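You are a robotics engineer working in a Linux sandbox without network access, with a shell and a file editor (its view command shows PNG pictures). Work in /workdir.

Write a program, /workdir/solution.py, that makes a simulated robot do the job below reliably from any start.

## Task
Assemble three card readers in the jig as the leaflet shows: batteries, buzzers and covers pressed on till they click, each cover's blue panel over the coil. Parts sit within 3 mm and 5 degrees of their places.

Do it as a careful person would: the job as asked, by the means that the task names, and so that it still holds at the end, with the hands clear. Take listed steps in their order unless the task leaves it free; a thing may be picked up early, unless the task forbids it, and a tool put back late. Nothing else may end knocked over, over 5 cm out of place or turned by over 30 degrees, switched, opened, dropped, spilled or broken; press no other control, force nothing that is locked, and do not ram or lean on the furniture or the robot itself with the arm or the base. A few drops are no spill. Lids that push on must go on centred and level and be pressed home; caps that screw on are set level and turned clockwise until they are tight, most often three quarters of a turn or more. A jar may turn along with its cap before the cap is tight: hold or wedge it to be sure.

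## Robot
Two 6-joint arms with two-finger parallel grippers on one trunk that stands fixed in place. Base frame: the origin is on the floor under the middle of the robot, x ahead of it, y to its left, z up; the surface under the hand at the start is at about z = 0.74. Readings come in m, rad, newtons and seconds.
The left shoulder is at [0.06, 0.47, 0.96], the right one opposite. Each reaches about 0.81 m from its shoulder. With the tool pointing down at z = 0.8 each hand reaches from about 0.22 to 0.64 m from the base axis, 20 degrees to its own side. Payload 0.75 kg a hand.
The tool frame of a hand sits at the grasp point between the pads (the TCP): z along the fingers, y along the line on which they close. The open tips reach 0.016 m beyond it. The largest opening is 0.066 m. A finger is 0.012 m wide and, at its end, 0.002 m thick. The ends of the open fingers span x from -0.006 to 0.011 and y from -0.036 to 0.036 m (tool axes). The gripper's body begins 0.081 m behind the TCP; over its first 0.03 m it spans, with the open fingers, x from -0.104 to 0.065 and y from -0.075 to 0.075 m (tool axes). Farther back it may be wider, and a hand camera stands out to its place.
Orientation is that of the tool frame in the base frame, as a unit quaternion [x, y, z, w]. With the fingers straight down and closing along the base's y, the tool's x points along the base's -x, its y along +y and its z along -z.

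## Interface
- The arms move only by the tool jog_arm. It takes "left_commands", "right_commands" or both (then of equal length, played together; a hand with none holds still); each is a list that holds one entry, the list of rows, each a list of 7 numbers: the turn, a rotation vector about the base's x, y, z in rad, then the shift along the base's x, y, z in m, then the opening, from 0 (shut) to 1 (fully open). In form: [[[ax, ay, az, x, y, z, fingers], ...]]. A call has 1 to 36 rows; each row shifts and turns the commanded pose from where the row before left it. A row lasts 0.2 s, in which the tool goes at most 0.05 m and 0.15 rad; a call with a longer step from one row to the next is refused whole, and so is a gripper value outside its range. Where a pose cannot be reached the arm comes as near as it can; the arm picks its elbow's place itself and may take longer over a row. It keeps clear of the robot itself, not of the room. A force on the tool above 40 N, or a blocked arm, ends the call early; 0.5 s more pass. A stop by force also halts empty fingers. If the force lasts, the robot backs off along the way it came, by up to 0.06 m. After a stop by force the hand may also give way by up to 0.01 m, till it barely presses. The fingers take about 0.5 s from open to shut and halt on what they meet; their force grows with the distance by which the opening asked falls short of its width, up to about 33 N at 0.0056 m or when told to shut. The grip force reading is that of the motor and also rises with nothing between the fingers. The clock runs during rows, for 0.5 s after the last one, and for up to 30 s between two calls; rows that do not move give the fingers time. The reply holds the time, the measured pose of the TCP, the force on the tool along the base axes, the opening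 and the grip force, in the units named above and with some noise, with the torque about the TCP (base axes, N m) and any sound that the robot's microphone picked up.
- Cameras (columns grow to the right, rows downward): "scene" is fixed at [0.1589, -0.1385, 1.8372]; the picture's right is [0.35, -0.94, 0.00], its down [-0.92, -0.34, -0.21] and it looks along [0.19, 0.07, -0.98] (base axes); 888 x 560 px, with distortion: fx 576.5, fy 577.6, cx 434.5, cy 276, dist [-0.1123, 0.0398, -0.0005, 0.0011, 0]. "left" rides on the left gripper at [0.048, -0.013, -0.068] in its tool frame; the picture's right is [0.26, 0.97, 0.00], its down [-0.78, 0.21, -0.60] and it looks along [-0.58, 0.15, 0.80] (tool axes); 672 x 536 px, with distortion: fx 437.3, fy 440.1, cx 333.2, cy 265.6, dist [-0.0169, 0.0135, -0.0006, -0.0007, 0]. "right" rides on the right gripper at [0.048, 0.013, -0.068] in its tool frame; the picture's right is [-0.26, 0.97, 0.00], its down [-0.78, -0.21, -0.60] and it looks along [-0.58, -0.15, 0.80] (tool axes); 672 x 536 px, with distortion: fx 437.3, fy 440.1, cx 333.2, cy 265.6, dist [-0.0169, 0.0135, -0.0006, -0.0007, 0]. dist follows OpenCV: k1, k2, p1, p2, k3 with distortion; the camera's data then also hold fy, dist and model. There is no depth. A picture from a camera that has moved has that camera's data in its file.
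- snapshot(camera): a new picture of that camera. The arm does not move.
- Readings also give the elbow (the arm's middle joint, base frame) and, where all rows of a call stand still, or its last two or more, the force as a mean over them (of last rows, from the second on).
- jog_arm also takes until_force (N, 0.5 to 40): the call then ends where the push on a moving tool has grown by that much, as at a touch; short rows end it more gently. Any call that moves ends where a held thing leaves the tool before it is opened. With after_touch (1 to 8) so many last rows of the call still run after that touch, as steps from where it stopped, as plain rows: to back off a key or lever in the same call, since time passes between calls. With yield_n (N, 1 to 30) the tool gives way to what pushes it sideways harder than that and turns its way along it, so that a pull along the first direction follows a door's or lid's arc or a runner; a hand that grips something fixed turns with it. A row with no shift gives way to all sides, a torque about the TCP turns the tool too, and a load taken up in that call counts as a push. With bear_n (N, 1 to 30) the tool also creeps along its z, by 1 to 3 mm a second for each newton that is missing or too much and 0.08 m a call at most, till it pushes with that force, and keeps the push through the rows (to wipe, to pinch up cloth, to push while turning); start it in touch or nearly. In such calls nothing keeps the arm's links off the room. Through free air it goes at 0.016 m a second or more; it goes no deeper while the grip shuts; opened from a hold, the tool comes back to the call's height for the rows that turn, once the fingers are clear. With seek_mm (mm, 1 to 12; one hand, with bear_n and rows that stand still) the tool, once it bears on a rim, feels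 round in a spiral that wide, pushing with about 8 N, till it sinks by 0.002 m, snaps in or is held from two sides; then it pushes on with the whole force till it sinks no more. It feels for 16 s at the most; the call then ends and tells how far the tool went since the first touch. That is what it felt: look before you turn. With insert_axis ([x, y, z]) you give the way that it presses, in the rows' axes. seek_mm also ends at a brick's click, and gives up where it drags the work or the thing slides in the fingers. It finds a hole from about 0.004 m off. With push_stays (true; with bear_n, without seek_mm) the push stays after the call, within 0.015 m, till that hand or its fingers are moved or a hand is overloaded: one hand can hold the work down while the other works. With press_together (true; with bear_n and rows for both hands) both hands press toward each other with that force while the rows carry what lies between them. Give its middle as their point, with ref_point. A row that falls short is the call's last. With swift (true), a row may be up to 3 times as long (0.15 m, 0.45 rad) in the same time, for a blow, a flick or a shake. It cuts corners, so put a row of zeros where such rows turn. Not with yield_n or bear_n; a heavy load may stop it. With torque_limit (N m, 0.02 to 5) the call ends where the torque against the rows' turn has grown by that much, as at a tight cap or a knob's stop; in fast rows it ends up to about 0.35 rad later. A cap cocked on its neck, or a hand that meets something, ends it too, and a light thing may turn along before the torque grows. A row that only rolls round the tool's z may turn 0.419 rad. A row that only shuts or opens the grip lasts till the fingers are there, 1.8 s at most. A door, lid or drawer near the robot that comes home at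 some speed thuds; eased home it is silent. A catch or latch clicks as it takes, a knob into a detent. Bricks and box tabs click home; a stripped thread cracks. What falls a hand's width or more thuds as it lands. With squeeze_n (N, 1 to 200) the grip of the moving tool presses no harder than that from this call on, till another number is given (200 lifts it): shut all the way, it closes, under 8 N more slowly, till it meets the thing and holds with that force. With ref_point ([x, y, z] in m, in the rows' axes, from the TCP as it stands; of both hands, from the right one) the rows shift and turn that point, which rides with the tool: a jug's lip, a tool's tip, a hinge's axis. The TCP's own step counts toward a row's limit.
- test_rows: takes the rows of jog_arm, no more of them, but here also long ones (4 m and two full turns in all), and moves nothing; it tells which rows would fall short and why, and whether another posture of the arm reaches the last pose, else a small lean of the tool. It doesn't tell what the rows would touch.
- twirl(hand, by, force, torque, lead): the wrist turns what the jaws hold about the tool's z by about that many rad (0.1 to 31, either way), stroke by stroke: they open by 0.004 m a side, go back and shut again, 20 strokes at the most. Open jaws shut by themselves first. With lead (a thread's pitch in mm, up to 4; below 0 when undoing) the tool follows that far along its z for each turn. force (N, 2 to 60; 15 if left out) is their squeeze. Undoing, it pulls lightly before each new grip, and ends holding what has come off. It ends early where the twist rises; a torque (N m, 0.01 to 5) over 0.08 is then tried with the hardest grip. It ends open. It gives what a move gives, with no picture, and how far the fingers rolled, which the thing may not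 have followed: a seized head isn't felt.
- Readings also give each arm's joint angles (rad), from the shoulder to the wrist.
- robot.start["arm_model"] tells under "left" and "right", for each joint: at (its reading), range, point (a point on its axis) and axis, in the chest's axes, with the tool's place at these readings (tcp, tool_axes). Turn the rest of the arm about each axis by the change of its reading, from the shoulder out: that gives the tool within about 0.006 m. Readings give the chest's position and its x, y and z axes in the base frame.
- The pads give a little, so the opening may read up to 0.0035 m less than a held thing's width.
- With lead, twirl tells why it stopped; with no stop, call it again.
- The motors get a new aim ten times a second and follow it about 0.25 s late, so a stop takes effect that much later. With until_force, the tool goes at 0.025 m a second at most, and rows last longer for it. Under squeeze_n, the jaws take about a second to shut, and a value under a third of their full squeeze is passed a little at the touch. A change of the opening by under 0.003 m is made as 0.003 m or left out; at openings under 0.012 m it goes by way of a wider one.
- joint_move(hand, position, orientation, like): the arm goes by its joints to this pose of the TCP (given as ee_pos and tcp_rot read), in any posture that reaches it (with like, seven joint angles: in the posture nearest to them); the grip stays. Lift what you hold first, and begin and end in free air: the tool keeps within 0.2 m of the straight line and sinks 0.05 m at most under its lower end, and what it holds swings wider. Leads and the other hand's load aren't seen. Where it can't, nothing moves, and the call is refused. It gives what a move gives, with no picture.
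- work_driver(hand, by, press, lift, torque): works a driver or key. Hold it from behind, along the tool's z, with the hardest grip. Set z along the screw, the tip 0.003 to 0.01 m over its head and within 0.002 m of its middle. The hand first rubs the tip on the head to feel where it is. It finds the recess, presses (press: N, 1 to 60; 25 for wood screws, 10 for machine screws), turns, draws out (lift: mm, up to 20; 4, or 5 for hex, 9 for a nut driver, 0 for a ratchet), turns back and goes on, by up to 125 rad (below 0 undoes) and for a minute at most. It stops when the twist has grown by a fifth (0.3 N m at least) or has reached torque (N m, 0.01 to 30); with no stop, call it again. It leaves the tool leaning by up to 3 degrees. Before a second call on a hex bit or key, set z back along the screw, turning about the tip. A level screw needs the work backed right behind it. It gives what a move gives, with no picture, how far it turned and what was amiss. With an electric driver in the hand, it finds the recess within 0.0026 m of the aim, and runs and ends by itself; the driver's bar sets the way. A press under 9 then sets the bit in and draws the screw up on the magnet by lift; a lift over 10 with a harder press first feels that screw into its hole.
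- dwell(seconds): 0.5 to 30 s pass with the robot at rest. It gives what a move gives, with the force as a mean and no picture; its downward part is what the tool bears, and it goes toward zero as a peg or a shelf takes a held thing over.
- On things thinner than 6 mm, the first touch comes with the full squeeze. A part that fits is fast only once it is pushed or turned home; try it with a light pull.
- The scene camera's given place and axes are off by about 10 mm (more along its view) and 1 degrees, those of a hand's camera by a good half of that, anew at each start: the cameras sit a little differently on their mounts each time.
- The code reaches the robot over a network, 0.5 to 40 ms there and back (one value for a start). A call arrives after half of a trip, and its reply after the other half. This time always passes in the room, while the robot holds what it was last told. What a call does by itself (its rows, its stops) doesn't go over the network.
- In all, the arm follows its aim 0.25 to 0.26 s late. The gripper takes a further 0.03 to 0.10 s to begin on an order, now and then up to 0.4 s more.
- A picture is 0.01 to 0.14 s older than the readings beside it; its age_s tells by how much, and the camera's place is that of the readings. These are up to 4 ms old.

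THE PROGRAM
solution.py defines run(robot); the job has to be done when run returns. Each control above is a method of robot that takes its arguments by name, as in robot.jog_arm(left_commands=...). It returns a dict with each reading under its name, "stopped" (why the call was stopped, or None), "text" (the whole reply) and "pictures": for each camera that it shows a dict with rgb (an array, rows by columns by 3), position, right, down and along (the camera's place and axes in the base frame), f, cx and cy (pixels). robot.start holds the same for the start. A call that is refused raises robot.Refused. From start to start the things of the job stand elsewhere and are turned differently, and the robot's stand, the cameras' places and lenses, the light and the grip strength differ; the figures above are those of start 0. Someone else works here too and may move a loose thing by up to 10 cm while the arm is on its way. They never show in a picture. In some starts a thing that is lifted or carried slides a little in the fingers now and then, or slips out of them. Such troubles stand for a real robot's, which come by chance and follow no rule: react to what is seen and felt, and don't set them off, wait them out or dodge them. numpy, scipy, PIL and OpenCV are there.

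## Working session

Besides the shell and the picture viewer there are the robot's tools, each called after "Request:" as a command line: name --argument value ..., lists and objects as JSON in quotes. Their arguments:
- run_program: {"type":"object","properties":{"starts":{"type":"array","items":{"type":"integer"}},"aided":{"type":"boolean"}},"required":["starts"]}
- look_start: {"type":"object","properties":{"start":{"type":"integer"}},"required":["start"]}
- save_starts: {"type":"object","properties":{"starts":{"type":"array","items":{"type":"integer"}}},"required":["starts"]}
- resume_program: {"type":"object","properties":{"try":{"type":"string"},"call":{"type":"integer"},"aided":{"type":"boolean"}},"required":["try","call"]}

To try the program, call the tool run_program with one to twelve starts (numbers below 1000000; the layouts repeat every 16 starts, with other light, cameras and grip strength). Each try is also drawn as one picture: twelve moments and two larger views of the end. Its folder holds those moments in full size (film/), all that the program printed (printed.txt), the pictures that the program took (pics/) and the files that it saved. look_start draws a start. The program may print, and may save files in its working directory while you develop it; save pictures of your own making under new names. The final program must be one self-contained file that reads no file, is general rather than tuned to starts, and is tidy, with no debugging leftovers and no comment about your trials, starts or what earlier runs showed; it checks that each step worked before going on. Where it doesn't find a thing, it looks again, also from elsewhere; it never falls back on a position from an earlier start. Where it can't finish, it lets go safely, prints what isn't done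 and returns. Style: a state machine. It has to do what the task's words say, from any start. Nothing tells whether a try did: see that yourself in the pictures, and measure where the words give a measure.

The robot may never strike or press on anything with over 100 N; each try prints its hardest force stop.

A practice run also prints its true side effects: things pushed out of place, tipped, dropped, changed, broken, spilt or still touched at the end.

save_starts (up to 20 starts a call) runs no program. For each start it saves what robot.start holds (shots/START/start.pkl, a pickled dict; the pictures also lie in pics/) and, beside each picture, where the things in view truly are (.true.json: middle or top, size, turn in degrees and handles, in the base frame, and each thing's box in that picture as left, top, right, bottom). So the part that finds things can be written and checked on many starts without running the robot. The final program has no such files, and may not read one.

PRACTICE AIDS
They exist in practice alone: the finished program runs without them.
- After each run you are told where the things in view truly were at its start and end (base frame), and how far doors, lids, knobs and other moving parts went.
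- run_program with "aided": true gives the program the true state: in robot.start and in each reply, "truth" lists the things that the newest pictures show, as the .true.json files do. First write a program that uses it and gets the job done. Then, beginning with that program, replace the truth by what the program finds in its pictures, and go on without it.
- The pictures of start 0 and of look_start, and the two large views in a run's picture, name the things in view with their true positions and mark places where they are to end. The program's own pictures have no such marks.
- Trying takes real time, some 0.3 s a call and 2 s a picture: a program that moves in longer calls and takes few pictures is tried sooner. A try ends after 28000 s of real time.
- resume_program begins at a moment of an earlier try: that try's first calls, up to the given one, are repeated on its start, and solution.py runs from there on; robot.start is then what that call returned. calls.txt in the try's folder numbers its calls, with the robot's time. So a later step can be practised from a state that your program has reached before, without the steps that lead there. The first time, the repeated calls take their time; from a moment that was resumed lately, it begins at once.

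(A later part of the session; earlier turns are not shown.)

```bash
cd /workdir && cat src/i_world.py
```

```text
# ------------------------------------------------------------------- world

READERS = 3
ORDER = ('chassis', 'board', 'battery', 'buzzer', 'cover')
SMALL = ('battery', 'buzzer')
AREA_LOW, AREA_HIGH = np.array([0.17, -0.76]), np.array([0.78, 0.76])
MAP_CELL = 5 * MM
FOAM_HEIGHT = 11 * MM
CLOSE = 0.19
PLAIN = 0.1
LEAFLET_FOUND = 20 * MM
SYMMETRY = {'jig': 1, 'chassis': 1, 'board': 1, 'battery': 2, 'buzzer': 24, 'cover': 1}
LYING = spread_of((40, 40, 0.3), (0.2, 0.2, 30))
FALLEN = spread_of(20, 20)
NUDGED = spread_of((5, 5, 0.1), (0.1, 0.1, 6))
STEADY = spread_of(0.5, 0.5)
GRIPPED = spread_of((1, 0.4, 1), (1, 2, 1))
SLIPPED = spread_of((3, 0.4, 3), (1, 5, 1))


def between_fingers(hold, spread):
    """The covariance, in a held part's own frame, of a spread given at the fingertips in the tool's axes."""
    rates = adjoint(inv(hold) @ frame(TIP))
    return rates @ variance(spread) @ rates.T


def on_bench(pose, spread):
    """The covariance, in a lying part's own frame, of a spread given in level axes."""
    rates = adjoint(frame(rotation=pose[:3, :3].T))
    return rates @ variance(spread) @ rates.T


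def lookalikes(kind, fallen):
    """The turns that a guess at a part may be off by."""
    turns = [np.eye(3)] + [rot_z(np.pi)] * (kind in ('chassis', 'board'))
    if fallen and kind in SMALL:
        turns += [rot_z(yaw * DEG) @ rot_y(np.pi / 2) for yaw in (range(0, 180, 30) if kind == 'buzzer' else [0])]
    return [SHAPES[kind].turned(turn) for turn in turns]


class World:
    """What the robot knows: its arms, the things that it has seen, and where the bench is bare."""

    def __init__(self, robot):
        self.robot, self.belief = robot, Belief()
        self.arms = [Arm(robot, name, self.belief) for name in ('left', 'right')]
        self.things, self.lost, self.jig, self.leaflet = [], [], None, None
        self.cells = np.dstack(np.meshgrid(*(np.arange(a, b, MAP_CELL) for a, b in zip(AREA_LOW, AREA_HIGH))))
        self.bare = np.zeros(self.cells.shape[:2], bool)
        self.unseen = np.ones(self.cells.shape[:2]) * (np.abs(self.cells[..., 0] - 0.47) < 0.27)

    def bench(self):
        """The corners of the area in which the parts lie."""
        middle = self.jig.pose[1, 3] if self.jig else 0
        return np.maximum(AREA_LOW, [0, middle - 0.57]), np.minimum(AREA_HIGH, [1, middle + 0.57])

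    def within(self, low, high):
        return ((self.cells > low) & (self.cells < high)).all(-1)

    def clarity(self, eye, stride=1):
        """How likely a part on each cell of the map is to be found from here."""
        distances = np.hypot(norm(self.cells[::stride, ::stride] - eye[:2]), eye[2] - TABLE_Z)
        return np.clip((0.56 - distances) / 0.2, 0, 0.9)

    def loose(self, kind):
        return [thing for thing in self.things if thing.kind == kind and thing.loose]

    def missing(self):
        return [kind for kind in ORDER if sum(thing.kind == kind for thing in self.things) < READERS]

    def behind_jig(self, shift=0.0):
        """The pose of the leaflet if it stands so far to the right of the jig's middle."""
        return levelled(self.jig.pose) @ frame([shift, 0.165, TABLE_Z - self.jig.pose[2, 3]])

    def add_jig(self, jig):
        self.jig = jig
        self.leaflet = Thing(self.belief, 'leaflet', self.behind_jig(), spread_of((35, 14, 0.5), (0.7, 0.2, 3)))
        self.things.append(self.leaflet)

    def leaflet_shifts(self):
        """How far to the right the leaflet may stand, given where the bench has shown bare."""
        x, y, _ = carry(inv(self.behind_jig()), np.insert(self.cells[self.bare], 2, TABLE_Z, axis=1)).T
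        shifts = np.arange(-0.14, 0.141, 0.004)
        covered = (np.abs(x[np.abs(y + 0.025) < 0.015] - shifts[:, None]) < SHAPES['leaflet'].high[0]).sum(1)
        return shifts[covered < covered.min() + 12]

    def wonder(self, place, radius):
        """Makes the bench round a place worth a look."""
        self.unseen[norm(self.cells - place[:2]) < radius] = 0.06 / radius ** 2

    def forget(self, thing):
        """Drops a thing that is not where it was."""
        self.wonder(thing.middle, 0.12)
        self.bare[norm(self.cells - thing.middle[:2]) < 0.12] = False
        self.lost.append((thing.kind, thing.middle))
        self.things.remove(thing)
        self.belief.forget(thing)

    def double_of(self, kind, middle, but=None):
        return any(thing is not but and thing.kind == kind and norm(thing.middle - middle) < 8 * MM
                   for thing in self.things)

    def tidy(self):
        """Drops the things that were found twice, and the notes on lost ones that have turned up."""
        for thing in self.things[::-1]:
            if thing.loose and self.double_of(thing.kind, thing.middle, thing):
                self.things.remove(thing)
                self.belief.forget(thing)
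        self.lost = [(kind, place) for kind, place in self.lost if kind in self.missing()]

    def overlaps(self, kind, pose):
        """Whether a part at this pose would take up much of the room of a thing that is known."""
        shape = SHAPES[kind]
        for thing in self.things:
            if isinstance(thing.parent, Arm) or thing is self.leaflet:
                continue
            between = inv(thing.pose) @ pose
            for a, b, way in ((shape, thing.shape, between), (thing.shape, shape, inv(between))):
                points = carry(way, a.middle + (a.high - a.low) * np.c_[rect(-0.3, 0.3, -0.3, 0.3), np.zeros(4)])
                inside = (points > b.low - [0, 0, 0.02]) & (points < b.high + [0, 0, 0.005])
                if inside.all(1).any():
                    return True
        return False

    def look(self, arm):
        if arm.still < 2:
            arm.jog([], rest=2 - arm.still)
        return Sight(self, arm, self.robot.snapshot(camera=arm.name)['pictures'][arm.name])


class Sight:
    """One picture of a hand's camera, and what it adds to the belief."""

    def __init__(self, world, arm, picture):
        self.world, self.belief, self.arm, self.view = world, world.belief, arm, View(picture)
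        self.features = colour_features(self.view.rgb)
        arm.bench_colour = bench_colour(self.features, arm.bench_colour)
        self.view.chances = colour_chances(self.features, arm.bench_colour)
        self.fingers = fingers_shape(arm.width + (1.5 * MM if arm.held else 0))
        if not arm.calibrated and arm.width > 0.06:
            fit = fit_fingers(self.view, self.fingers, inv(arm.camera.value))
            if fit.quality > 0.6:
                self.belief.fuse([(arm.camera, -adjoint(arm.camera.value))], fit.information, fit.pull,
                                 spread_of(0.25, 0.25))
                arm.calibrated = True
        self.view.pose = arm.camera.pose
        self.seen = set()

    def in_camera(self, pose):
        return inv(self.arm.camera.pose) @ pose

    def shows(self, thing):
        x, y, z = carry(inv(self.arm.camera.pose), thing.middle)
        reach = 1.3 * thing.shape.radius
        return z + reach > 0.02 and abs(x) < 0.8 * z + reach and abs(y) < 0.63 * z + reach

    def scene(self, thing):
        """The fingers and the things that may hide this one or lie behind it."""
        eye = self.arm.camera.pose[:3, 3]

        def cone(other):
            distance = norm(other.middle - eye)
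            return (other.middle - eye) / distance, np.arcsin(min(other.shape.radius / distance, 1))

        way, angle = cone(thing)
        scene = [(self.fingers, inv(self.arm.camera.value))]
        for other in self.world.things:
            other_way, other_angle = cone(other)
            if other is not thing and np.arccos(min(way @ other_way, 1)) < angle + other_angle:
                scene.append((other.shape, self.in_camera(other.pose)))
        return scene

    def rates(self, thing):
        pose = thing.pose
        return thing.links(pose) + [(member, -block) for member, block in self.arm.camera.links(pose)]

    def fit(self, thing, spread=STEADY):
        """Fits a thing's shape where it is believed to be, allowing for this much more than the belief's doubt."""
        prior = self.belief.doubt(self.rates(thing)) + variance(spread) + variance(STEADY)
        return fit_shape(self.view, thing.shape, self.scene(thing), self.in_camera(thing.pose), prior)

    def accept(self, thing, fit):
        floor = SHAPE_ERROR * (15 if thing.kind == 'leaflet' else 1)
        self.belief.fuse(self.rates(thing), fit.information, fit.pull, floor)
        self.view.pose = self.arm.camera.pose
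        self.seen.add(thing)

    def colours(self, thing, pose=None):
        return colour_check(self.view, thing.shape, self.scene(thing),
                            self.in_camera(thing.pose) if pose is None else pose)

    def measure(self, thing, spread=None, margin=0.03):
        """Sharpens the belief with a thing that shows where it should or, within `spread`, where it has got to."""
        fit = self.fit(thing)
        if spread is not None and fit and (fit.quality < 0.72 or fit.surprise > 9):
            wider = self.fit(thing, spread)
            if wider.merit > max(fit.merit + margin, 0.55):
                self.belief.loosen(thing, spread)
                fit = wider
        if fit is None or fit.merit < 0.44 or self.colours(thing, fit.pose)[1] < 0.25:
            return False
        self.accept(thing, fit)
        return True

    def check_hold(self):
        """Measures the held part anew, unless it looks as it did when it was last measured. False if that fails."""
        arm, part = self.arm, self.arm.held
        light = np.log(cv2.GaussianBlur(self.view.rgb.sum(2, dtype=np.float32), (0, 0), 1.5) + 20)
        slopes, slipped = np.dstack(np.gradient(light)), between_fingers(part.value, SLIPPED)
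        if arm.hold_picture:
            mask, before = arm.hold_picture
            if unit(before.ravel()) @ unit(slopes[mask].ravel()) > 0.6:
                return True
            self.belief.loosen(part, slipped)
        if not self.measure(part, slipped * (6 if arm.hold_picture else 1), margin=0.1):
            return self.colours(part)[1] > (0.8 if arm.hold_picture else 0.5)
        mask = fill_shape(np.zeros(light.shape, np.uint8), part.shape, self.in_camera(part.pose), self.view.pixels)
        mask = cv2.erode(mask, np.ones((9, 9), np.uint8)) * self.unhidden([]) > 0
        arm.hold_picture = mask, slopes[mask]
        return True

    def review(self, centre=None, radius=1.0):
        """Measures the things around a place, and forgets the loose ones that are plainly not there."""
        eye = self.arm.camera.pose[:3, 3]
        for thing in sorted(self.world.things, key=lambda t: (t.loose, -t.shape.radius / norm(t.middle - eye))):
            far = centre is not None and norm((thing.middle - centre)[:2]) > radius + min(thing.shape.radius, 0.06)
            if far or thing in self.seen or isinstance(thing.parent, Arm) or not self.shows(thing):
                continue
            if thing is self.world.leaflet and thing.doubt > LEAFLET_FOUND:
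                continue
            if thing.loose:
                self.belief.loosen(thing, on_bench(thing.pose, 0.04 * NUDGED))
            if self.colours(thing)[0] < (0.2 if thing.kind in ORDER else 0.03):
                continue
            if self.measure(thing, on_bench(thing.pose, NUDGED) if thing.loose else None):
                self.check_top(thing)
            elif thing.loose:
                share, agreement = self.colours(thing)
                if share > 0.6 and (agreement < 0.3 or norm(thing.middle - eye) < CLOSE):
                    self.world.forget(thing)
        return self

    def mottle(self, part, pose):
        """How much the hue varies over the top of a part at this pose; NaN if that face is not in plain view."""
        pose, reach = self.in_camera(pose), np.outer(part.shape.high[:2], np.linspace(-0.5, 0.5, 17))
        points = carry(pose, np.stack(np.meshgrid(*reach, part.shape.high[2]), -1).reshape(-1, 3))
        pixels, hidden = self.view.pixels(points), first_hits(self.scene(part), unit(points))[0] < norm(points) - MM
        if hidden.any() or not self.view.inside(pixels).all() or unit(points.mean(0)) @ pose[:3, 2] > -0.3:
            return np.nan
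        columns, rows = np.round(pixels).astype(int).T
        hues = self.features[rows, columns, 1:]
        return np.percentile(norm(hues - np.median(hues, 0)), 95)

    def check_top(self, part):
        """Only its print or its dot tells the top of a small part from its underside."""
        if part.loose and part.kind in SMALL and norm(part.middle - self.view.pose[:3, 3]) < CLOSE:
            over = part.pose @ part.shape.turned(rot_y(np.pi))
            if self.mottle(part, part.pose) < PLAIN or self.mottle(part, over) > 1.5 * PLAIN:
                part.put(over, spread_of(2, 3))

    def unhidden(self, things):
        """A mask of the picture without the fingers and these things."""
        mask = fill_shape(np.zeros(self.view.rgb.shape[:2], np.uint8), self.fingers, inv(self.arm.camera.value),
                          self.view.pixels)
        for thing in things:
            if self.shows(thing):
                fill_shape(mask, thing.shape, self.in_camera(thing.pose), self.view.pixels)
        return 1 - cv2.dilate(mask, np.ones((7, 7), np.uint8)).astype(np.float32)

    def discover(self, centre=None, radius=0.42):
        """Finds things that are not known yet around a place, and notes where the bench is bare."""
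        world = self.world
        centre = self.view.pose[:3, 3] if centre is None else centre
        for kind in SMALL:
            self.discover_fallen(kind)
        self.view.clear = self.unhidden([self.arm.held] if self.arm.held else [])
        for kind in ('jig', 'cover', 'chassis', 'board', 'battery', 'buzzer'):
            if kind == 'jig' and world.jig:
                continue
            low, high = np.clip([centre[:2] - radius, centre[:2] + radius], *world.bench())
            rest = frame([0, 0, TABLE_Z + FOAM_HEIGHT * (kind == 'board')])
            grounds = ('black', 'table') if kind == 'board' else ('table',)
            for pose in candidates(self.view, kind, low, high, rest, grounds, 0.15 if kind == 'jig' else 0.22):
                if not world.overlaps(kind, pose) and not (kind == 'jig' and world.jig):
                    self.examine_lying(kind, pose)
        plan = Plan(self.view, AREA_LOW, AREA_HIGH, TABLE_Z, MAP_CELL)
        clear = world.clarity(self.view.pose[:3, 3]) * world.within(*world.bench())
        world.bare |= (plan.chance(['table']) > 0) & (clear > 0.3)
        shown = cv2.erode(plan.shown.astype(np.uint8), np.ones((7, 7), np.uint8))
        world.unseen *= 1 - clear * shown * world.within(low, high)
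        for kind in ('cover', 'chassis', 'board'):
            self.discover_fallen(kind)
        return self

    def discover_fallen(self, kind):
        """Finds a lost part that may lie askew, and on top of other things."""
        shape, things, eye = SHAPES[kind], self.world.things, self.view.pose[:3, 3]
        places = np.array([place[:2] for lost, place in self.world.lost if lost == kind])
        if len(places) == 0 or kind not in self.world.missing():
            return
        low, high = np.clip([places.min(0) - 0.15, places.max(0) + 0.15], *self.world.bench())
        self.view.clear = self.unhidden([thing for thing in things if thing.kind == kind or thing is self.arm.held])
        scene = [(thing.shape, self.in_camera(thing.pose)) for thing in things]
        foot = np.stack(np.meshgrid(*np.outer(shape.high[:2], np.linspace(-0.7, 0.7, 12)), 0), -1).reshape(-1, 3)
        for pose in candidates(self.view, kind, low, high, frame([0, 0, TABLE_Z + 0.018]), (), 0.2)[:4]:
            rays = unit(carry(self.in_camera(pose), foot))
            heights = carry(self.view.pose, rays * np.minimum(first_hits(scene, rays)[0], 9)[:, None])[:, 2]
            ray = carry(pose, shape.middle) - eye
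            ray /= min(ray[2], -0.01)
            pose = shifted(pose, (np.clip(np.percentile(heights, 85), TABLE_Z, TABLE_Z + 0.05) - pose[2, 3]) * ray)
            along = np.r_[8 * MM * ray @ pose[:3, :3], 0, 0, 0]
            part = self.examine(kind, pose, FALLEN, variance(spread_of(4, 11)) + np.outer(along, along), True)
            if part:
                part.fallen = True
                self.check_top(part)

    def examine_lying(self, kind, pose):
        lying = LYING + spread_of((0, 0, {'board': 7, 'jig': 1.5}.get(kind, 0)), 0)
        sideways = 2 + 10 * norm(pose[:3, 3] - self.view.pose[:3, 3])
        near = np.minimum(lying, spread_of((sideways, sideways, 7), 6) * (1 + (kind == 'jig')))
        thing = self.examine(kind, pose, lying, variance(near))
        if thing and kind == 'jig':
            self.world.add_jig(thing)

    def examine(self, kind, pose, spread, near, fallen=False):
        """Keeps and returns a guess at a thing if the picture's edges bear it out within the covariance `near`."""
        trials, level = [], np.outer(*[[0, 0, 1, 1, 1, 0]] * 2)
        for turn in lookalikes(kind, fallen):
            thing, rates = Thing(self.belief, kind, pose @ turn, spread), adjoint(inv(turn))
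            prior = rates @ near @ rates.T + self.belief.doubt(self.rates(thing)[1:]) * level + variance(STEADY)
            fit = fit_shape(self.view, thing.shape, self.scene(thing), self.in_camera(thing.pose), prior)
            if fit and fit.merit > 0.6:
                share, agreement = self.colours(thing, fit.pose)
                middle = carry(self.view.pose @ fit.pose, thing.shape.middle)
                if share > 0.4 and agreement > 0.45 and not self.world.double_of(kind, middle):
                    trials.append((fit.merit + 0.05 * turn[2, 2], thing.value, fit))
            self.belief.forget(thing)
        if not trials:
            return None
        _, pose, fit = max(trials, key=lambda trial: trial[0])
        thing = Thing(self.belief, kind, pose, spread)
        self.accept(thing, fit)
        self.world.things.append(thing)
        return thing
```

```bash
cd /workdir && cat src/h_arm.py src/c_parts.py
```

```text
# -------------------------------------------------------------------- arms

WIDEST = 0.066
TIP = np.array([3.5, 0, 16]) * MM

# A sinking arm draws in more finely than it reaches out, so it comes down at this slant from beyond its goal.
SLANT = 0.1

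# Per joint: N m/rad; then in rad the reading less the aim in a forward turn, the play that friction leaves from there
# to a backward turn, without load and what the arm's weight adds, and how far the readings may be off.
STIFFNESS = np.array([43.0, 265.0, 227.0, 10.0, 37.0, 10.0])
LAG = np.array([-2.5, 5.5, 0, -2.5, -4.5, -2]) * 1e-3
PLAY = np.array([4.5, 1.5, 15, 4.5, 6.5, 3.5]) * 1e-3
PLAY_BY_WEIGHT = np.array([0, 36, 0, 0, 0, 0]) * 1e-3
OFFSET_SPREAD = np.array([25, 10, 12, 60, 25, 25]) * 1e-3
OFFSET_DRIFT = np.array([0.4, 0.4, 0.6, 0.8, 0.8, 0.8]) * 1e-3

# The joints whose torque shows how much of their play is open: the torque in a forward turn, and rad per N m.
FELT = [1, 2, 4]
FORWARD_TORQUE = np.array([-0.3, -0.8, -0.2])
TORQUE_BY_WEIGHT = np.array([-1.2, 0, 0])
GIVE = np.array([7.5, 8.8, 17]) * 1e-3

NUDGES = np.stack(np.meshgrid(*[np.arange(-14, 15) * 0.5 * MM] * 3), -1).reshape(-1, 3)
NUDGES = NUDGES[NUDGES[:, 2] < -0.7 * MM]


def weight_share(joints):
    """How much of its greatest torque the arm's weight puts on the shoulder."""
    return max(0.2, 0.62 * np.sin(joints[1] + UPPER_BEND) + 0.38 * np.sin(joints[1] + joints[2]))


def play_at(joints):
    return PLAY + PLAY_BY_WEIGHT * weight_share(joints)


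def aim_for(joints, change):
    """The aim that brings the joints to rest here, against weight and friction, when they come by this change."""
    return joints - LAG - play_at(joints) * np.clip(0.5 - change / 0.0016, 0, 1)


class Trouble(Exception):
    """A step did not work out."""


class Arm:
    """One arm with its camera. Its value in the belief is what the true joint angles differ from the readings."""

    def __init__(self, robot, name, belief):
        self.robot, self.name, self.belief = robot, name, belief
        self.side = 1 if name == 'left' else -1
        start = robot.start
        self.kinematics = Kinematics(np.add(start['arm_model'][name]['point'][1], start['chest position']))
        self.value = np.zeros(6)
        belief.reset(self, OFFSET_SPREAD)
        self.mount = Body(belief, frame(self.kinematics.shoulder), spread_of(3, 0.2))
        self.read(start)
        self.camera = Body(belief, View(start['pictures'][name]).given, spread_of((5, 5, 10), 0.5), self)
        self.aim, self.sent, self.slack, self.grip, self.still = self.joints, self.joints, PLAY / 2, 1.0, 2
        self.held, self.hold_picture, self.clicked = None, None, False
        self.bench_colour, self.calibrated, self.parked, self.in_step = None, False, False, False

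    def read(self, reply):
        """Takes the joints from a reply, sharpened by its finer reading of the tool's pose, and their torques."""
        self.width, self.squeeze = reply[f'{self.name}_gripper_width'], reply[f'{self.name}_grip_force']
        joints = np.array(reply[f'{self.name}_joint angles'])[JOINT_SLOTS] * JOINT_SIGNS[self.name]
        told = frame(reply[f'{self.name}_ee_pos'], Rotation.from_quat(reply[f'{self.name}_tcp_rot']).as_matrix())
        weights = np.repeat([6.0, 0.5], 3)
        rates = self.kinematics.jacobian(joints) * weights[:, None]
        error = pose_error(self.kinematics.tool(joints), told) * weights
        self.joints = joints + np.linalg.solve(rates.T @ rates + np.eye(6), rates.T @ error)
        rates, force = self.kinematics.jacobian(joints), reply[f'{self.name}_force']
        self.load = norm(force)
        torque = reply[f'{self.name}_torque'] - np.linalg.lstsq(rates[3:, 3:].T, rates[:3, 3:].T @ force, 0.05)[0]
        self.torques = (rates.T @ np.r_[force, torque])[FELT] - FORWARD_TORQUE - TORQUE_BY_WEIGHT * weight_share(joints)

    @property
    def borne(self):
        """The force with which something holds the sinking tool up."""
        wrist = self.kinematics.links(self.joints)[1][3]
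        return -self.torques[0] / norm((wrist - self.kinematics.shoulder)[:2])

    @property
    def outward(self):
        return rot_z(self.joints[0])[:, 0]

    @property
    def misplacement(self):
        return self.mount.value @ frame(-self.kinematics.shoulder)

    def tool(self, joints):
        return self.misplacement @ self.kinematics.tool(joints + self.value)

    def solve(self, poses):
        return self.kinematics.solve(inv(self.misplacement) @ poses) - self.value

    @property
    def pose(self):
        return self.tool(self.joints)

    def jacobian(self, point):
        return self.kinematics.jacobian(self.joints + self.value, point)

    def links(self, pose):
        rates = self.jacobian(pose[:3, 3])
        return [(self, np.vstack([pose[:3, :3].T @ rates[:3], pose[:3, :3].T @ rates[3:]]))] + self.mount.links(pose)

    def reaches(self, poses, slack=0.0):
        joints = self.solve(poses)
        return ((joints > JOINT_LOW - slack) & (joints < JOINT_HIGH + slack)).all(-1)

    def error(self, goal, point):
        """The shift of a point that rides with the tool, and the turn, that are left to a pose of the tool."""
        return pose_error(self.pose @ frame(point), goal @ frame(point))

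    def order(self, control, **arguments):
        """Calls the robot, and notes how far each aim must go forward before its joint follows."""
        before = self.joints
        try:
            reply = control(**arguments)
        except self.robot.Refused as refusal:
            self.in_step = False
            raise Trouble(f'the {self.name} arm refused a move: {refusal}')
        self.read(reply)
        self.clicked |= 'snap' in str(reply.get('heard'))
        moved, play = self.joints - before, play_at(self.joints)
        reckoned = np.clip(self.slack + moved - (self.aim - self.sent), 0, play)
        self.slack, self.sent = np.where(np.abs(moved) > 0.0008 + play / 10, play * (moved < 0), reckoned), self.aim
        self.slack[FELT] += np.where(np.abs(moved[FELT]) > 0.006, 0.2, 0.6) * (GIVE * self.torques - self.slack[FELT])
        self.slack = np.clip(self.slack, 0, play)
        self.belief.loosen(self, OFFSET_DRIFT * min(1.0, norm(moved)) ** 0.5)
        if reply['stopped'] or 'out of reach' in reply['text']:
            self.in_step = False
            raise Trouble(f'the {self.name} arm was stopped: {reply["stopped"] or "out of reach"}')

    def jog(self, rows, rest=0):
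        """Plays rows of turn and shift, then waits `rest` rows."""
        self.still, rows = rest + (0 if rows else self.still), rows + [np.zeros(6)] * rest
        for first in range(0, len(rows), 36):
            commands = [[[*map(float, row), self.grip] for row in rows[first:first + 36]]]
            self.order(self.robot.jog_arm, **{f'{self.name}_commands': commands})

    def sync(self):
        """Makes the robot's commanded pose known again, in free air."""
        self.aim, self.still = aim_for(np.clip(self.joints, JOINT_LOW, JOINT_HIGH), np.zeros(6)), 0
        pose = self.kinematics.tool(self.aim)
        self.order(self.robot.joint_move, hand=self.name, position=pose[:3, 3].tolist(),
                   orientation=Rotation.from_matrix(pose[:3, :3]).as_quat().tolist(),
                   like=np.insert(self.aim * JOINT_SIGNS[self.name], 2, 0).tolist())
        self.in_step = True

    def send(self, aims, rest=0, stride=0.04):
        """Moves the aim through these joint angles."""
        rows = []
        for aim in aims:
            aim = np.clip(aim, AIM_LOW, AIM_HIGH)
            whole = pose_error(self.kinematics.tool(self.aim), self.kinematics.tool(aim))
            count = int(max(norm(whole[:3]) / stride, norm(whole[3:]) / 0.13, np.abs(aim - self.aim).max() / 0.12)) + 1
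            while True:
                poses = [self.kinematics.tool(joints) for joints in np.linspace(self.aim, aim, count + 1)]
                steps = np.array([np.roll(pose_error(a, b), 3) for a, b in zip(poses, poses[1:])])
                if norm(steps[:, :3]).max() < 0.145 and norm(steps[:, 3:]).max() < 0.047:
                    break
                count += 1 + count // 8
            rows, self.aim = rows + list(steps), aim
        self.jog(rows, rest)

    def follow(self, path, rest=1, stride=0.04):
        """Goes through a list of joint angles."""
        changes = np.diff([self.joints, *path], axis=0)
        self.send([aim_for(joints, change) for joints, change in zip(path, changes)], rest, stride)

    def line(self, *goals, rest=1):
        """Goes straight through poses close by, to within some millimetres."""
        poses = [self.pose]
        for goal in goals:
            start = poses[-1]
            error = pose_error(start, goal)
            shares = np.linspace(0, 1, int(norm(error[:3]) / 0.012) + 2)[1:]
            poses += [frame(start[:3, 3] + k * error[:3], spin(k * error[3:]) @ start[:3, :3]) for k in shares]
        self.follow(list(self.solve(np.array(poses[1:]))), rest, stride=0.02)

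    def slide(self, shift):
        """Shifts the aim without a turn, which the robot follows more finely than any other move."""
        self.aim = self.kinematics.solve(shifted(self.kinematics.tool(self.aim), shift))
        self.jog([np.r_[0, 0, 0, shift]])

    def nudge(self, error, point, room):
        """Makes the one small downward slide that undoes most of an error, given the joints that friction holds.

        The tool may sink by `room`. Shoulder and elbow are kept ready to go on, for taking up play turns the hand."""
        changes = NUDGES @ np.linalg.inv(self.kinematics.jacobian(self.aim))[:, :3].T
        turns = np.clip(0, changes - self.slack, changes - self.slack + play_at(self.joints))
        moves, slack = turns @ self.jacobian(carry(self.pose, point)).T, self.slack - changes + turns
        misses = (error * [1, 1, 1, 0.5, 0.5, 0.5] - moves) * [1, 1, 0.45, 0.02, 0.02, 0.05]
        costs = np.c_[misses, np.maximum(-moves[:, 2] - room, 0), slack[:, 1:3] * [0.06, 0.035], 0.04 * changes]
        barred = ((self.aim + changes < AIM_LOW) | (self.aim + changes > AIM_HIGH)).any(1)
        if barred.all():
            raise Trouble(f'the {self.name} arm cannot sink any further')
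        self.slide(NUDGES[np.argmin(norm(costs) + barred)])

    def lower(self, goal, point, stride, meet=0.0):
        """Sinks in small steps to a pose, or till the tool rests on something. Returns the height left.

        It steers a point that rides with the tool to the pose's plumb line, which it is to meet that high over it."""
        stalls, error = 0, self.error(goal, point)
        for _ in range(30):
            height, outward = -error[2], error[:3] @ self.outward
            if height < 0.8 * MM:
                break
            drop = np.clip(height / 2, np.clip(height, 1.2 * MM, 2 * MM), stride)
            wanted = np.clip(outward + SLANT * max(height - drop - meet, 0), -0.45 * drop, 0.3 * drop)
            error[:3] += (wanted - outward) * self.outward
            error *= not stalls
            error[2] = -drop
            self.nudge(error, point, min(height, 1.5 * stride) + 0.4 * MM)
            error = self.error(goal, point)
            stalls = stalls + 1 if height + error[2] < 0.3 * drop and self.borne > 1.5 else 0
            if stalls >= 2 or self.borne > 5:
                self.slide(np.clip(self.borne - 1, 1.2, 6) * MM * UP)
                break
        return -error[2]

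    def line_up(self, goal, point, tolerance, lead=4 * MM):
        """Comes down to `lead` over a pose in free air, on course to bring a point of the tool this close to it.

        It starts anew from above when it is off course, or when the elbow has too much play open to steer."""
        way = UP + SLANT * self.outward
        for attempt in range(5):
            error, allowed = self.error(goal, point), tolerance * (1 + attempt / 5)
            height = -error[2]
            astray = abs(error[:3] @ self.outward + SLANT * height) > allowed + 0.14 * max(height, 0)
            astray |= attempt == 0 and self.slack[2] > 0.009
            if astray or norm(error[3:] * [0.025, 0.025, 0.055]) > allowed or not MM < height < lead + 18 * MM:
                start = shifted(goal, (lead + 4 * MM) * way)
                self.line(shifted(start, 11 * MM * way), start)
            elif height < lead + MM and norm(error[:2]) < allowed + 1.5 * MM:
                break
            if self.lower(shifted(goal, min(lead, -self.error(goal, point)[2] - MM) * way), point, 5 * MM) > 1.5 * MM:
                break

    def lean(self, joints, point, force):
        """Pushes with a point of the tool, which rests on something at these joint angles.

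        The shoulder works against its friction; the other joints are left where theirs holds them best."""
        torque = self.kinematics.jacobian(joints + self.value, carry(self.pose, point))[:3].T @ force
        self.send([aim_for(joints, np.eye(6)[1] * torque * 0.002) + torque / STIFFNESS], rest=1, stride=0.006)

    def push_home(self, point, forces):
        """Pushes down harder and harder till a snap is heard, and then eases off.

        A small part tips under a push that drifts, so each drift is met with a force the other way."""
        joints, start, aside = self.joints, carry(self.pose, point), np.zeros(3)
        for force in forces:
            self.lean(joints, point, aside - force * UP)
            drift = carry(self.pose, point) - start
            if self.clicked or self.load > 33 or norm(drift) > 5 * MM:
                break
            aside[:2] = np.clip(aside[:2] - 0.6 * drift[:2] / MM, -3, 3)
        self.lean(joints, point, np.zeros(3))

    def open(self, width):
        grip = float(np.clip(width / WIDEST, 0, 1))
        if grip != self.grip:
            self.grip = grip
            self.jog([], rest=1)
        for _ in range(2):
            if grip > 0 and abs(self.width - grip * WIDEST) > 2.5 * MM:
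                self.jog([], rest=2)

# Part frames: x to the right, y toward the coil end, z up from the underside; mm.

NEST_PITCH = 90
PAD_TOP = 17


def jig_shape():
    shape = Shape().wall('blue', -135, 135, -75, 75, 0, 12, 1, (1, 1, 1, 1))
    for x in (-NEST_PITCH, 0, NEST_PITCH):
        shape.box('white', x - 20, x + 20, -46, 46, 12, PAD_TOP)
        shape.wall('yellow', x - 5, x + 5, -61.9, -49.9, 12, 23, 2.5, (1.5,) * 4)
        for a in (-1, 1):
            for b in (-1, 1):
                shape.wall('white', x + a * 27.6, x + a * 32.6, b * 40, b * 61.6, 12, 23, 2.8, (1.7,) * 4)
                shape.wall('white', x + a * 14, x + a * 32.6, b * 56.6, b * 61.6, 12, 23, 2.8, (1.7,) * 4)
    return shape.done()


def chassis_shape():
    shape, rim = Shape(), rounded(-27, 27, -56, 56, 4)
    shape.prism('grey', np.vstack([[[-27, -49], [27, -49]], rim[10:]]), 0.3, 8.9)
    shape.prism('grey', np.vstack([rim[:5], [[-6.1, -56], [-6.1, -49], [-27, -49]]]), 0.3, 8.9)
    shape.prism('grey', np.vstack([rim[5:10], [[27, -49], [6.1, -49], [6.1, -56]]]), 0.3, 8.9)
    shape.box('grey', -15.85, 15.85, -1.85, 45.9, 8.9, 11.9)
    tall, low = (8.9, 18, 1.7, (0.95,) * 4), (8.9, 13.9, 1.5, (0.72,) * 4)
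    shape.wall('grey', -24.4, 24.4, 50.65, 53.4, *tall).wall('grey', -24.4, -21.65, 38, 53.4, *tall)
    shape.wall('grey', 11.65, 24.4, 34.65, 53.4, *tall)
    for k in (-1, 1):
        shape.wall('grey', k * 21.65, k * 24.4, -9.4, 2.85, *tall).wall('grey', k * 10.1, k * 24.4, -9.4, -6.65, *tall)
        shape.wall('grey', -12.5 + k * 9.6, -12.5 + k * 11.7, -48.8, -11.4, *low)
        shape.wall('grey', -24.2, -0.8, -30.1 + k * 16.6, -30.1 + k * 18.7, *low)
        shape.wall('grey', k * 12.15, k * 24.4, -53.4, -50.4, 8.9, 14.4, 1.5, (0.9,) * 4)
        shape.mark('gold', rect(-15.5, -9.5, -32.1 + k * 11, -28.1 + k * 11), 8.9)
    shape.prism('grey', circle(12.5, -32.05, 10.85), 8.9, 14.1).mark('shade', circle(12.5, -32.05, 8.4), 14.1)
    return shape.done()


def board_shape():
    def oval(a, b):
        ring = circle(0, 0, 1)
        return np.sign(ring) * np.abs(ring) ** 0.78 * [a, b] + [-4.75, 14.35]

    shape = Shape()
    for paint, z0, z1 in (('black', 0, 2.6), ('green', 2.6, 4.4)):
        shape.box(paint, -21, 21, -28, 12, z0, z1).box(paint, -21, 11.05, 12, 28, z0, z1)
    shape.prism('black', oval(13.35, 10.25), 4.4, 10.3).mark('pale', oval(10.15, 7.1), 10.3)
    shape.box('black', -12.2, -3.45, -18.4, -9.5, 4.4, 6.2).box('black', 9.5, 16.45, -0.5, 4.5, 4.4, 5.7)
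    return shape.box('black', 7.2, 12.9, -20.9, -16.9, 4.4, 5.8).done()


def battery_shape():
    body = rect(-9, 9, -16, 16)
    return Shape().prism('sky', rect(-7.8, 7.8, -14.8, 14.8), 0, 1.45, body).prism('sky', body, 1.45, 14).done()


def buzzer_shape():
    shape = Shape().prism('black', circle(0, 0, 7, 32), 0, 1.5, circle(0, 0, 8, 32))
    return shape.prism('black', circle(0, 0, 8, 32), 1.5, 14).mark('gold', circle(0, 0, 1.7, 12), 14).done()


def cover_shape():
    shape = Shape().prism('white', rounded(-27, 27, -56, 56, 4), 0.2, 21)
    shape.mark('navy', rounded(-21.9, 21.9, 11.35, 51.2, 3.9), 21)
    for y in (-26, -30, -34, -38):
        shape.mark('black', rect(6.05, 19.05, y - 0.6, y + 0.6), 21)
    return shape.done()


def leaflet_shape():
    return Shape().prism('white', rect(-210, 210, -60, -55), 0.5, 295, rect(-210, 210, 19, 24)).done()


def finger_section(opening, back):
    """The outline of one finger, `back` mm behind its tip, in the tool's frame."""
    return rect(-1.53 - 0.36 * back, 8.5 + 0.2 * back, opening / 2 + 0.1 * back, opening / 2 + 1.67 + 0.43 * back)


def fingers_shape(opening):
    shape = Shape()
    for side in (1, -1):
        tip, middle, root = ((finger_section(opening / MM, back) * [1, side])[::side] for back in (0, 46, 66))
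        shape.prism('finger', middle, -30, 16, tip).prism('finger', root, -50, -30, middle, edges=False)
    return shape.done()


SHAPES = {'jig': jig_shape(), 'leaflet': leaflet_shape(), 'chassis': chassis_shape(), 'board': board_shape(),
          'battery': battery_shape(), 'buzzer': buzzer_shape(), 'cover': cover_shape()}
```

```bash
cd /workdir && cat src/a_geo.py src/b_shape.py; cat dev/sab.py dev/m1.py
```

```text
import cv2
import numpy as np
from scipy.spatial import ConvexHull
from scipy.spatial.transform import Rotation

MM = 0.001
DEG = np.pi / 180
TABLE_Z = 0.74
UP = np.array([0.0, 0.0, 1.0])


# ---------------------------------------------------------------- geometry

def spin(vector):
    return cv2.Rodrigues(np.array(vector, float))[0]


def rot_x(angle):
    return spin([angle, 0, 0])


def rot_y(angle):
    return spin([0, angle, 0])


def rot_z(angle):
    return spin([0, 0, angle])


def turn_of(matrix):
    return Rotation.from_matrix(matrix[:3, :3]).as_rotvec()


def frame(position=(0, 0, 0), rotation=None):
    pose = np.eye(4)
    pose[:3, 3] = position
    if rotation is not None:
        pose[:3, :3] = rotation
    return pose


def adjoint(pose):
    """Takes a small step (shift, turn) from the pose's own frame to its parent's."""
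    rotation = pose[:3, :3]
    return np.block([[rotation, np.cross(pose[:3, 3], rotation.T).T], [np.zeros((3, 3)), rotation]])


def inv(pose):
    return frame(-pose[:3, :3].T @ pose[:3, 3], pose[:3, :3].T)


def carry(pose, points):
    return np.asarray(points) @ pose[:3, :3].T + pose[:3, 3]


def step(six):
    return frame(six[:3], spin(six[3:]))


def six_of(pose):
    return np.r_[pose[:3, 3], turn_of(pose)]


def pose_error(pose, goal):
    """The shift and the turn, in the parent's axes, that take a pose to a goal."""
    return np.r_[goal[:3, 3] - pose[:3, 3], turn_of(goal[:3, :3] @ pose[:3, :3].T)]


def shifted(pose, shift):
    return frame(pose[:3, 3] + shift, pose[:3, :3])


def levelled(pose):
    return frame(pose[:3, 3], rot_z(yaw_of(pose)))


def spread_of(shift, turn):
    """Six standard deviations from millimetres and degrees, each given as one number or three."""
    return np.r_[np.broadcast_to(shift, 3) * MM, np.broadcast_to(turn, 3) * DEG]


def yaw_of(pose):
    return np.arctan2(pose[1, 0] - pose[0, 1], pose[0, 0] + pose[1, 1])


def tilt_of(pose):
    return np.arccos(np.clip(pose[2, 2], -1, 1))


def wrap(angle, period=2 * np.pi):
    return (angle + period / 2) % period - period / 2


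def norm(vector):
    return np.linalg.norm(vector, axis=-1)


def unit(vector):
    return vector / np.maximum(norm(vector), 1e-12)[..., None]


# ------------------------------------------------------------------ shapes

PAINTS = {
    'table': (170, 142, 118), 'grey': (152, 152, 158), 'gold': (175, 140, 60), 'white': (225, 222, 220),
    'navy': (62, 80, 135), 'blue': (72, 115, 180), 'sky': (115, 175, 222), 'yellow': (215, 190, 45),
    'green': (155, 170, 110), 'pale': (185, 192, 165), 'black': (48, 46, 48), 'finger': (48, 46, 46),
    'mat': (48, 45, 58), 'shade': (120, 120, 126),
}
PAINT_INDEX = {name: i for i, name in enumerate(PAINTS)}
PAINT_RGB = np.array(list(PAINTS.values()), float)


def rect(x0, x1, y0, y1):
    return np.array([[x0, y0], [x1, y0], [x1, y1], [x0, y1]], float)


def rounded(x0, x1, y0, y1, radius, steps=4):
    centres = rect(x0 + radius, x1 - radius, y0 + radius, y1 - radius)
    angles = np.pi * (1 + np.arange(4)[:, None] / 2 + np.linspace(0, 0.5, steps + 1))
    return (centres[:, None] + radius * np.stack([np.cos(angles), np.sin(angles)], -1)).reshape(-1, 2)


def circle(x, y, radius, steps=24):
    angles = np.arange(steps) * 2 * np.pi / steps
    return np.c_[x + radius * np.cos(angles), y + radius * np.sin(angles)]


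class Shape:
    """A union of convex prisms, given in mm, with the edges that a camera can see."""

    def __init__(self):
        self.planes, self.paints, self.edges, self.sides, self.corners = [], [], [], [], []

    def prism(self, paint, outline, z0, z1, top=None, edges=True, flat=False):
        count = len(outline)
        low = np.c_[outline, np.full(count, z0)] * MM
        high = np.c_[outline if top is None else top, np.full(count, z1)] * MM
        low_next, high_next = np.roll(low, -1, 0), np.roll(high, -1, 0)
        walls = unit(np.cross(low_next - low + high_next - high, high - low))
        self.planes.append(np.vstack([np.c_[walls, (walls * low).sum(1)], [*UP, z1 * MM], [*-UP, -z0 * MM]]))
        self.paints.append(PAINT_INDEX[paint])
        self.corners.append(np.vstack([low, high]))
        if edges:
            ups = np.tile(UP, (count, 1))
            self.edges.append(np.stack([high, high_next], 1))
            self.sides.append(np.stack([walls, ups], 1))
            if not flat:
                self.edges += [np.stack([low, low_next], 1), np.stack([low, high], 1)]
                self.sides += [np.stack([walls, -ups], 1), np.stack([walls, np.roll(walls, 1, 0)], 1)]
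        return self

    def box(self, paint, x0, x1, y0, y1, z0, z1):
        return self.prism(paint, rect(*sorted((x0, x1)), *sorted((y0, y1))), z0, z1)

    def wall(self, paint, x0, x1, y0, y1, z0, z1, slope, cuts):
        """A box whose top `slope` mm are drawn in by `cuts` on its four sides."""
        outer = np.array([x0, x1, y0, y1], float)
        inner = outer + np.array(cuts) * np.sign([x1 - x0, x0 - x1, y1 - y0, y0 - y1])
        outlines = [rect(*sorted(o[:2]), *sorted(o[2:])) for o in (outer, inner)]
        return self.prism(paint, outlines[0], z0, z1 - slope).prism(paint, outlines[0], z1 - slope, z1, outlines[1])

    def mark(self, paint, outline, z):
        return self.prism(paint, outline, z - 0.02, z + 0.03, flat=True)

    def done(self):
        self.starts = np.cumsum([0] + [len(p) for p in self.planes[:-1]])
        self.solid_of = np.repeat(np.arange(len(self.planes)), [len(p) for p in self.planes])
        self.planes = np.vstack(self.planes).astype(np.float32)
        self.paints = np.array(self.paints)
        self.edges, self.sides = np.vstack(self.edges), np.vstack(self.sides)
        corners = np.vstack(self.corners)
        self.low, self.high = corners.min(0), corners.max(0)
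        self.middle, self.radius = (self.low + self.high) / 2, norm(self.high - self.low) / 2
        return self

    def turned(self, rotation):
        """The pose of the shape turned about its middle."""
        return frame(self.middle - rotation @ self.middle, rotation)

    def heights(self, pose):
        return carry(pose, np.vstack(self.corners))[:, 2]

    def distance(self, points, enough=0.02):
        """The least distance of some points from the shape, below zero inside it; never too great."""
        outside = norm(points - np.clip(points, self.low, self.high))
        near = points[outside < enough]
        if len(near) == 0:
            return outside.min()
        heights = self.planes[:, :3] @ near.T - self.planes[:, 3:]
        return min(np.maximum.reduceat(heights, self.starts).min(), enough)

    def cast(self, origin, rays):
        """Depth, paint and normal of the first hit of each ray; the depth is infinite at a miss."""
        depth, paint, normal = np.full(len(rays), np.inf), np.zeros(len(rays), int), np.zeros((len(rays), 3))
        with np.errstate(divide='ignore', invalid='ignore'):
            a, b = (self.low - origin) / rays, (self.high - origin) / rays
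            near = np.flatnonzero(np.minimum(a, b).max(1) <= np.maximum(a, b).min(1))
            if len(near) == 0:
                return depth, paint, normal
            rate = self.planes[:, :3] @ rays[near].T.astype(np.float32)
            reach = (self.planes[:, 3] - self.planes[:, :3] @ origin).astype(np.float32)[:, None] / rate
        entering = np.where(rate < 0, reach, np.float32(-9))
        leaving = np.where(rate >= 0, reach, np.float32(9))
        ends = np.r_[self.starts[1:], len(self.planes)]
        enter = np.array([entering[a:b].max(0) for a, b in zip(self.starts, ends)])
        leave = np.array([leaving[a:b].min(0) for a, b in zip(self.starts, ends)])
        enter[~((enter <= leave) & (leave > 0))] = np.inf
        solid = enter.argmin(0)
        entering[self.solid_of[:, None] != solid] = -99
        depth[near] = np.maximum(enter.min(0), 0)
        paint[near] = self.paints[solid]
        normal[near] = self.planes[entering.argmax(0), :3]
        return depth, paint, normal

    def outline(self, eye, spacing):
        """Edge numbers and fractions along them of points on the creases and silhouettes seen from `eye`."""
        facing = np.einsum('esk,ek->es', self.sides, eye - self.edges.mean(1)) > 0
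        crease = (self.sides[:, 0] * self.sides[:, 1]).sum(1) < np.cos(25 * DEG)
        shown = np.flatnonzero((facing[:, 0] != facing[:, 1]) | (facing.all(1) & crease))
        lengths = norm(self.edges[shown, 1] - self.edges[shown, 0])
        counts = np.diff(np.floor(np.r_[0, np.cumsum(lengths)] / spacing)).astype(int)
        edge = np.repeat(shown, counts)
        rank = np.arange(len(edge)) - np.repeat(np.cumsum(counts) - counts, counts)
        return edge, (rank + 0.5) / np.repeat(counts, counts)

    def along(self, edge, fraction):
        start, span = self.edges[edge, 0], self.edges[edge, 1] - self.edges[edge, 0]
        return start + fraction[:, None] * span, unit(span)

# ======== dev: drops a part now and then while it is brought (test of the recovery)
_SAB=dict(rng=None,kinds=[],count=0)
_jog=Arm.jog
def _sabjog(self,rows,rest=0):
    R=_R[0]
    if _SAB['rng'] is None: _SAB['rng']=np.random.default_rng(int(abs(R.start['left_ee_pos'][0]*1e4)+R.start['pictures']['left']['rgb'].sum())%100000)
    g=_SAB['rng']
    if R._state=='bring' and self.held and len(rows)>3 and _SAB['count']<6 and _SAB['kinds'].count(self.held.kind)<2 and g.random()<0.4:
        _SAB['count']+=1; _SAB['kinds'].append(self.held.kind)
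        k=int(min(len(rows)-1,len(rows)*(0.35+0.75*g.random()))); k0=max(0,k-33)
        if k0: _jog(self,rows[:k0])
        wide=min(1.0,(self.width+0.008)/WIDEST)
        cmd=[[*map(float,r),0.0] for r in rows[k0:k]]+[[*map(float,r),wide] for r in (rows+[np.zeros(6)]*2)[k:k+2]]
        self.order(self.robot.jog_arm,**{f'{self.name}_commands':[cmd]}); _jog(self,[],3); self.in_step=False
        raise Trouble('SABOTAGE %s row %d/%d'%(self.held.kind,k,len(rows)))
    _jog(self,rows,rest)
Arm.jog=_sabjog
exec(open('/workdir/dev/rp.py').read())
import collections
from multiprocessing import Pool
def one(name):
    R=Run(name); out=[]
    for n in R.snaps:
        if R.by[n]['state'] not in('approach','visit'): continue
        j=R.job(n)
        if j.move.part.kind not in SMALL or j.world.belief.covariance.shape[0]==304: continue
        S=R.sight(n)
        for t in S.world.things:
            if t.loose and t.kind in SMALL and norm(t.middle-S.view.pose[:3,3])<CLOSE and S.shows(t) and S.colours(t)[0]>0.2 and S.measure(t,NUDGED):
                out.append((t.kind,S.mottle(t,t.pose),name[4:],n,S.mottle(t,t.pose@t.shape.turned(rot_y(np.pi/2))),S.mottle(t,t.pose@t.shape.turned(rot_y(-np.pi/2)))))
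    return out
with Pool(2) as P: res=sum(P.map(one,[os.path.basename(d) for d in sorted(glob.glob('runs/019*')+glob.glob('runs/02[01]*'))],1),[])
for k in SMALL:
    v=sorted([r for r in res if r[0]==k and np.isfinite(r[1])],key=lambda r:r[1]); print(k,len(v),sum(r[0]==k for r in res),np.round(np.percentile([r[1] for r in v],[25,50,90]),2),' '.join('%s:%d=%.2f'%(r[2][5:],r[3],r[1]) for r in v[:24]))
    s=[x for r in res if r[0]==k for x in r[4:] if np.isfinite(x)]; print('  sides',len(s),np.round(np.percentile(s,[50,90,100]),2))
```

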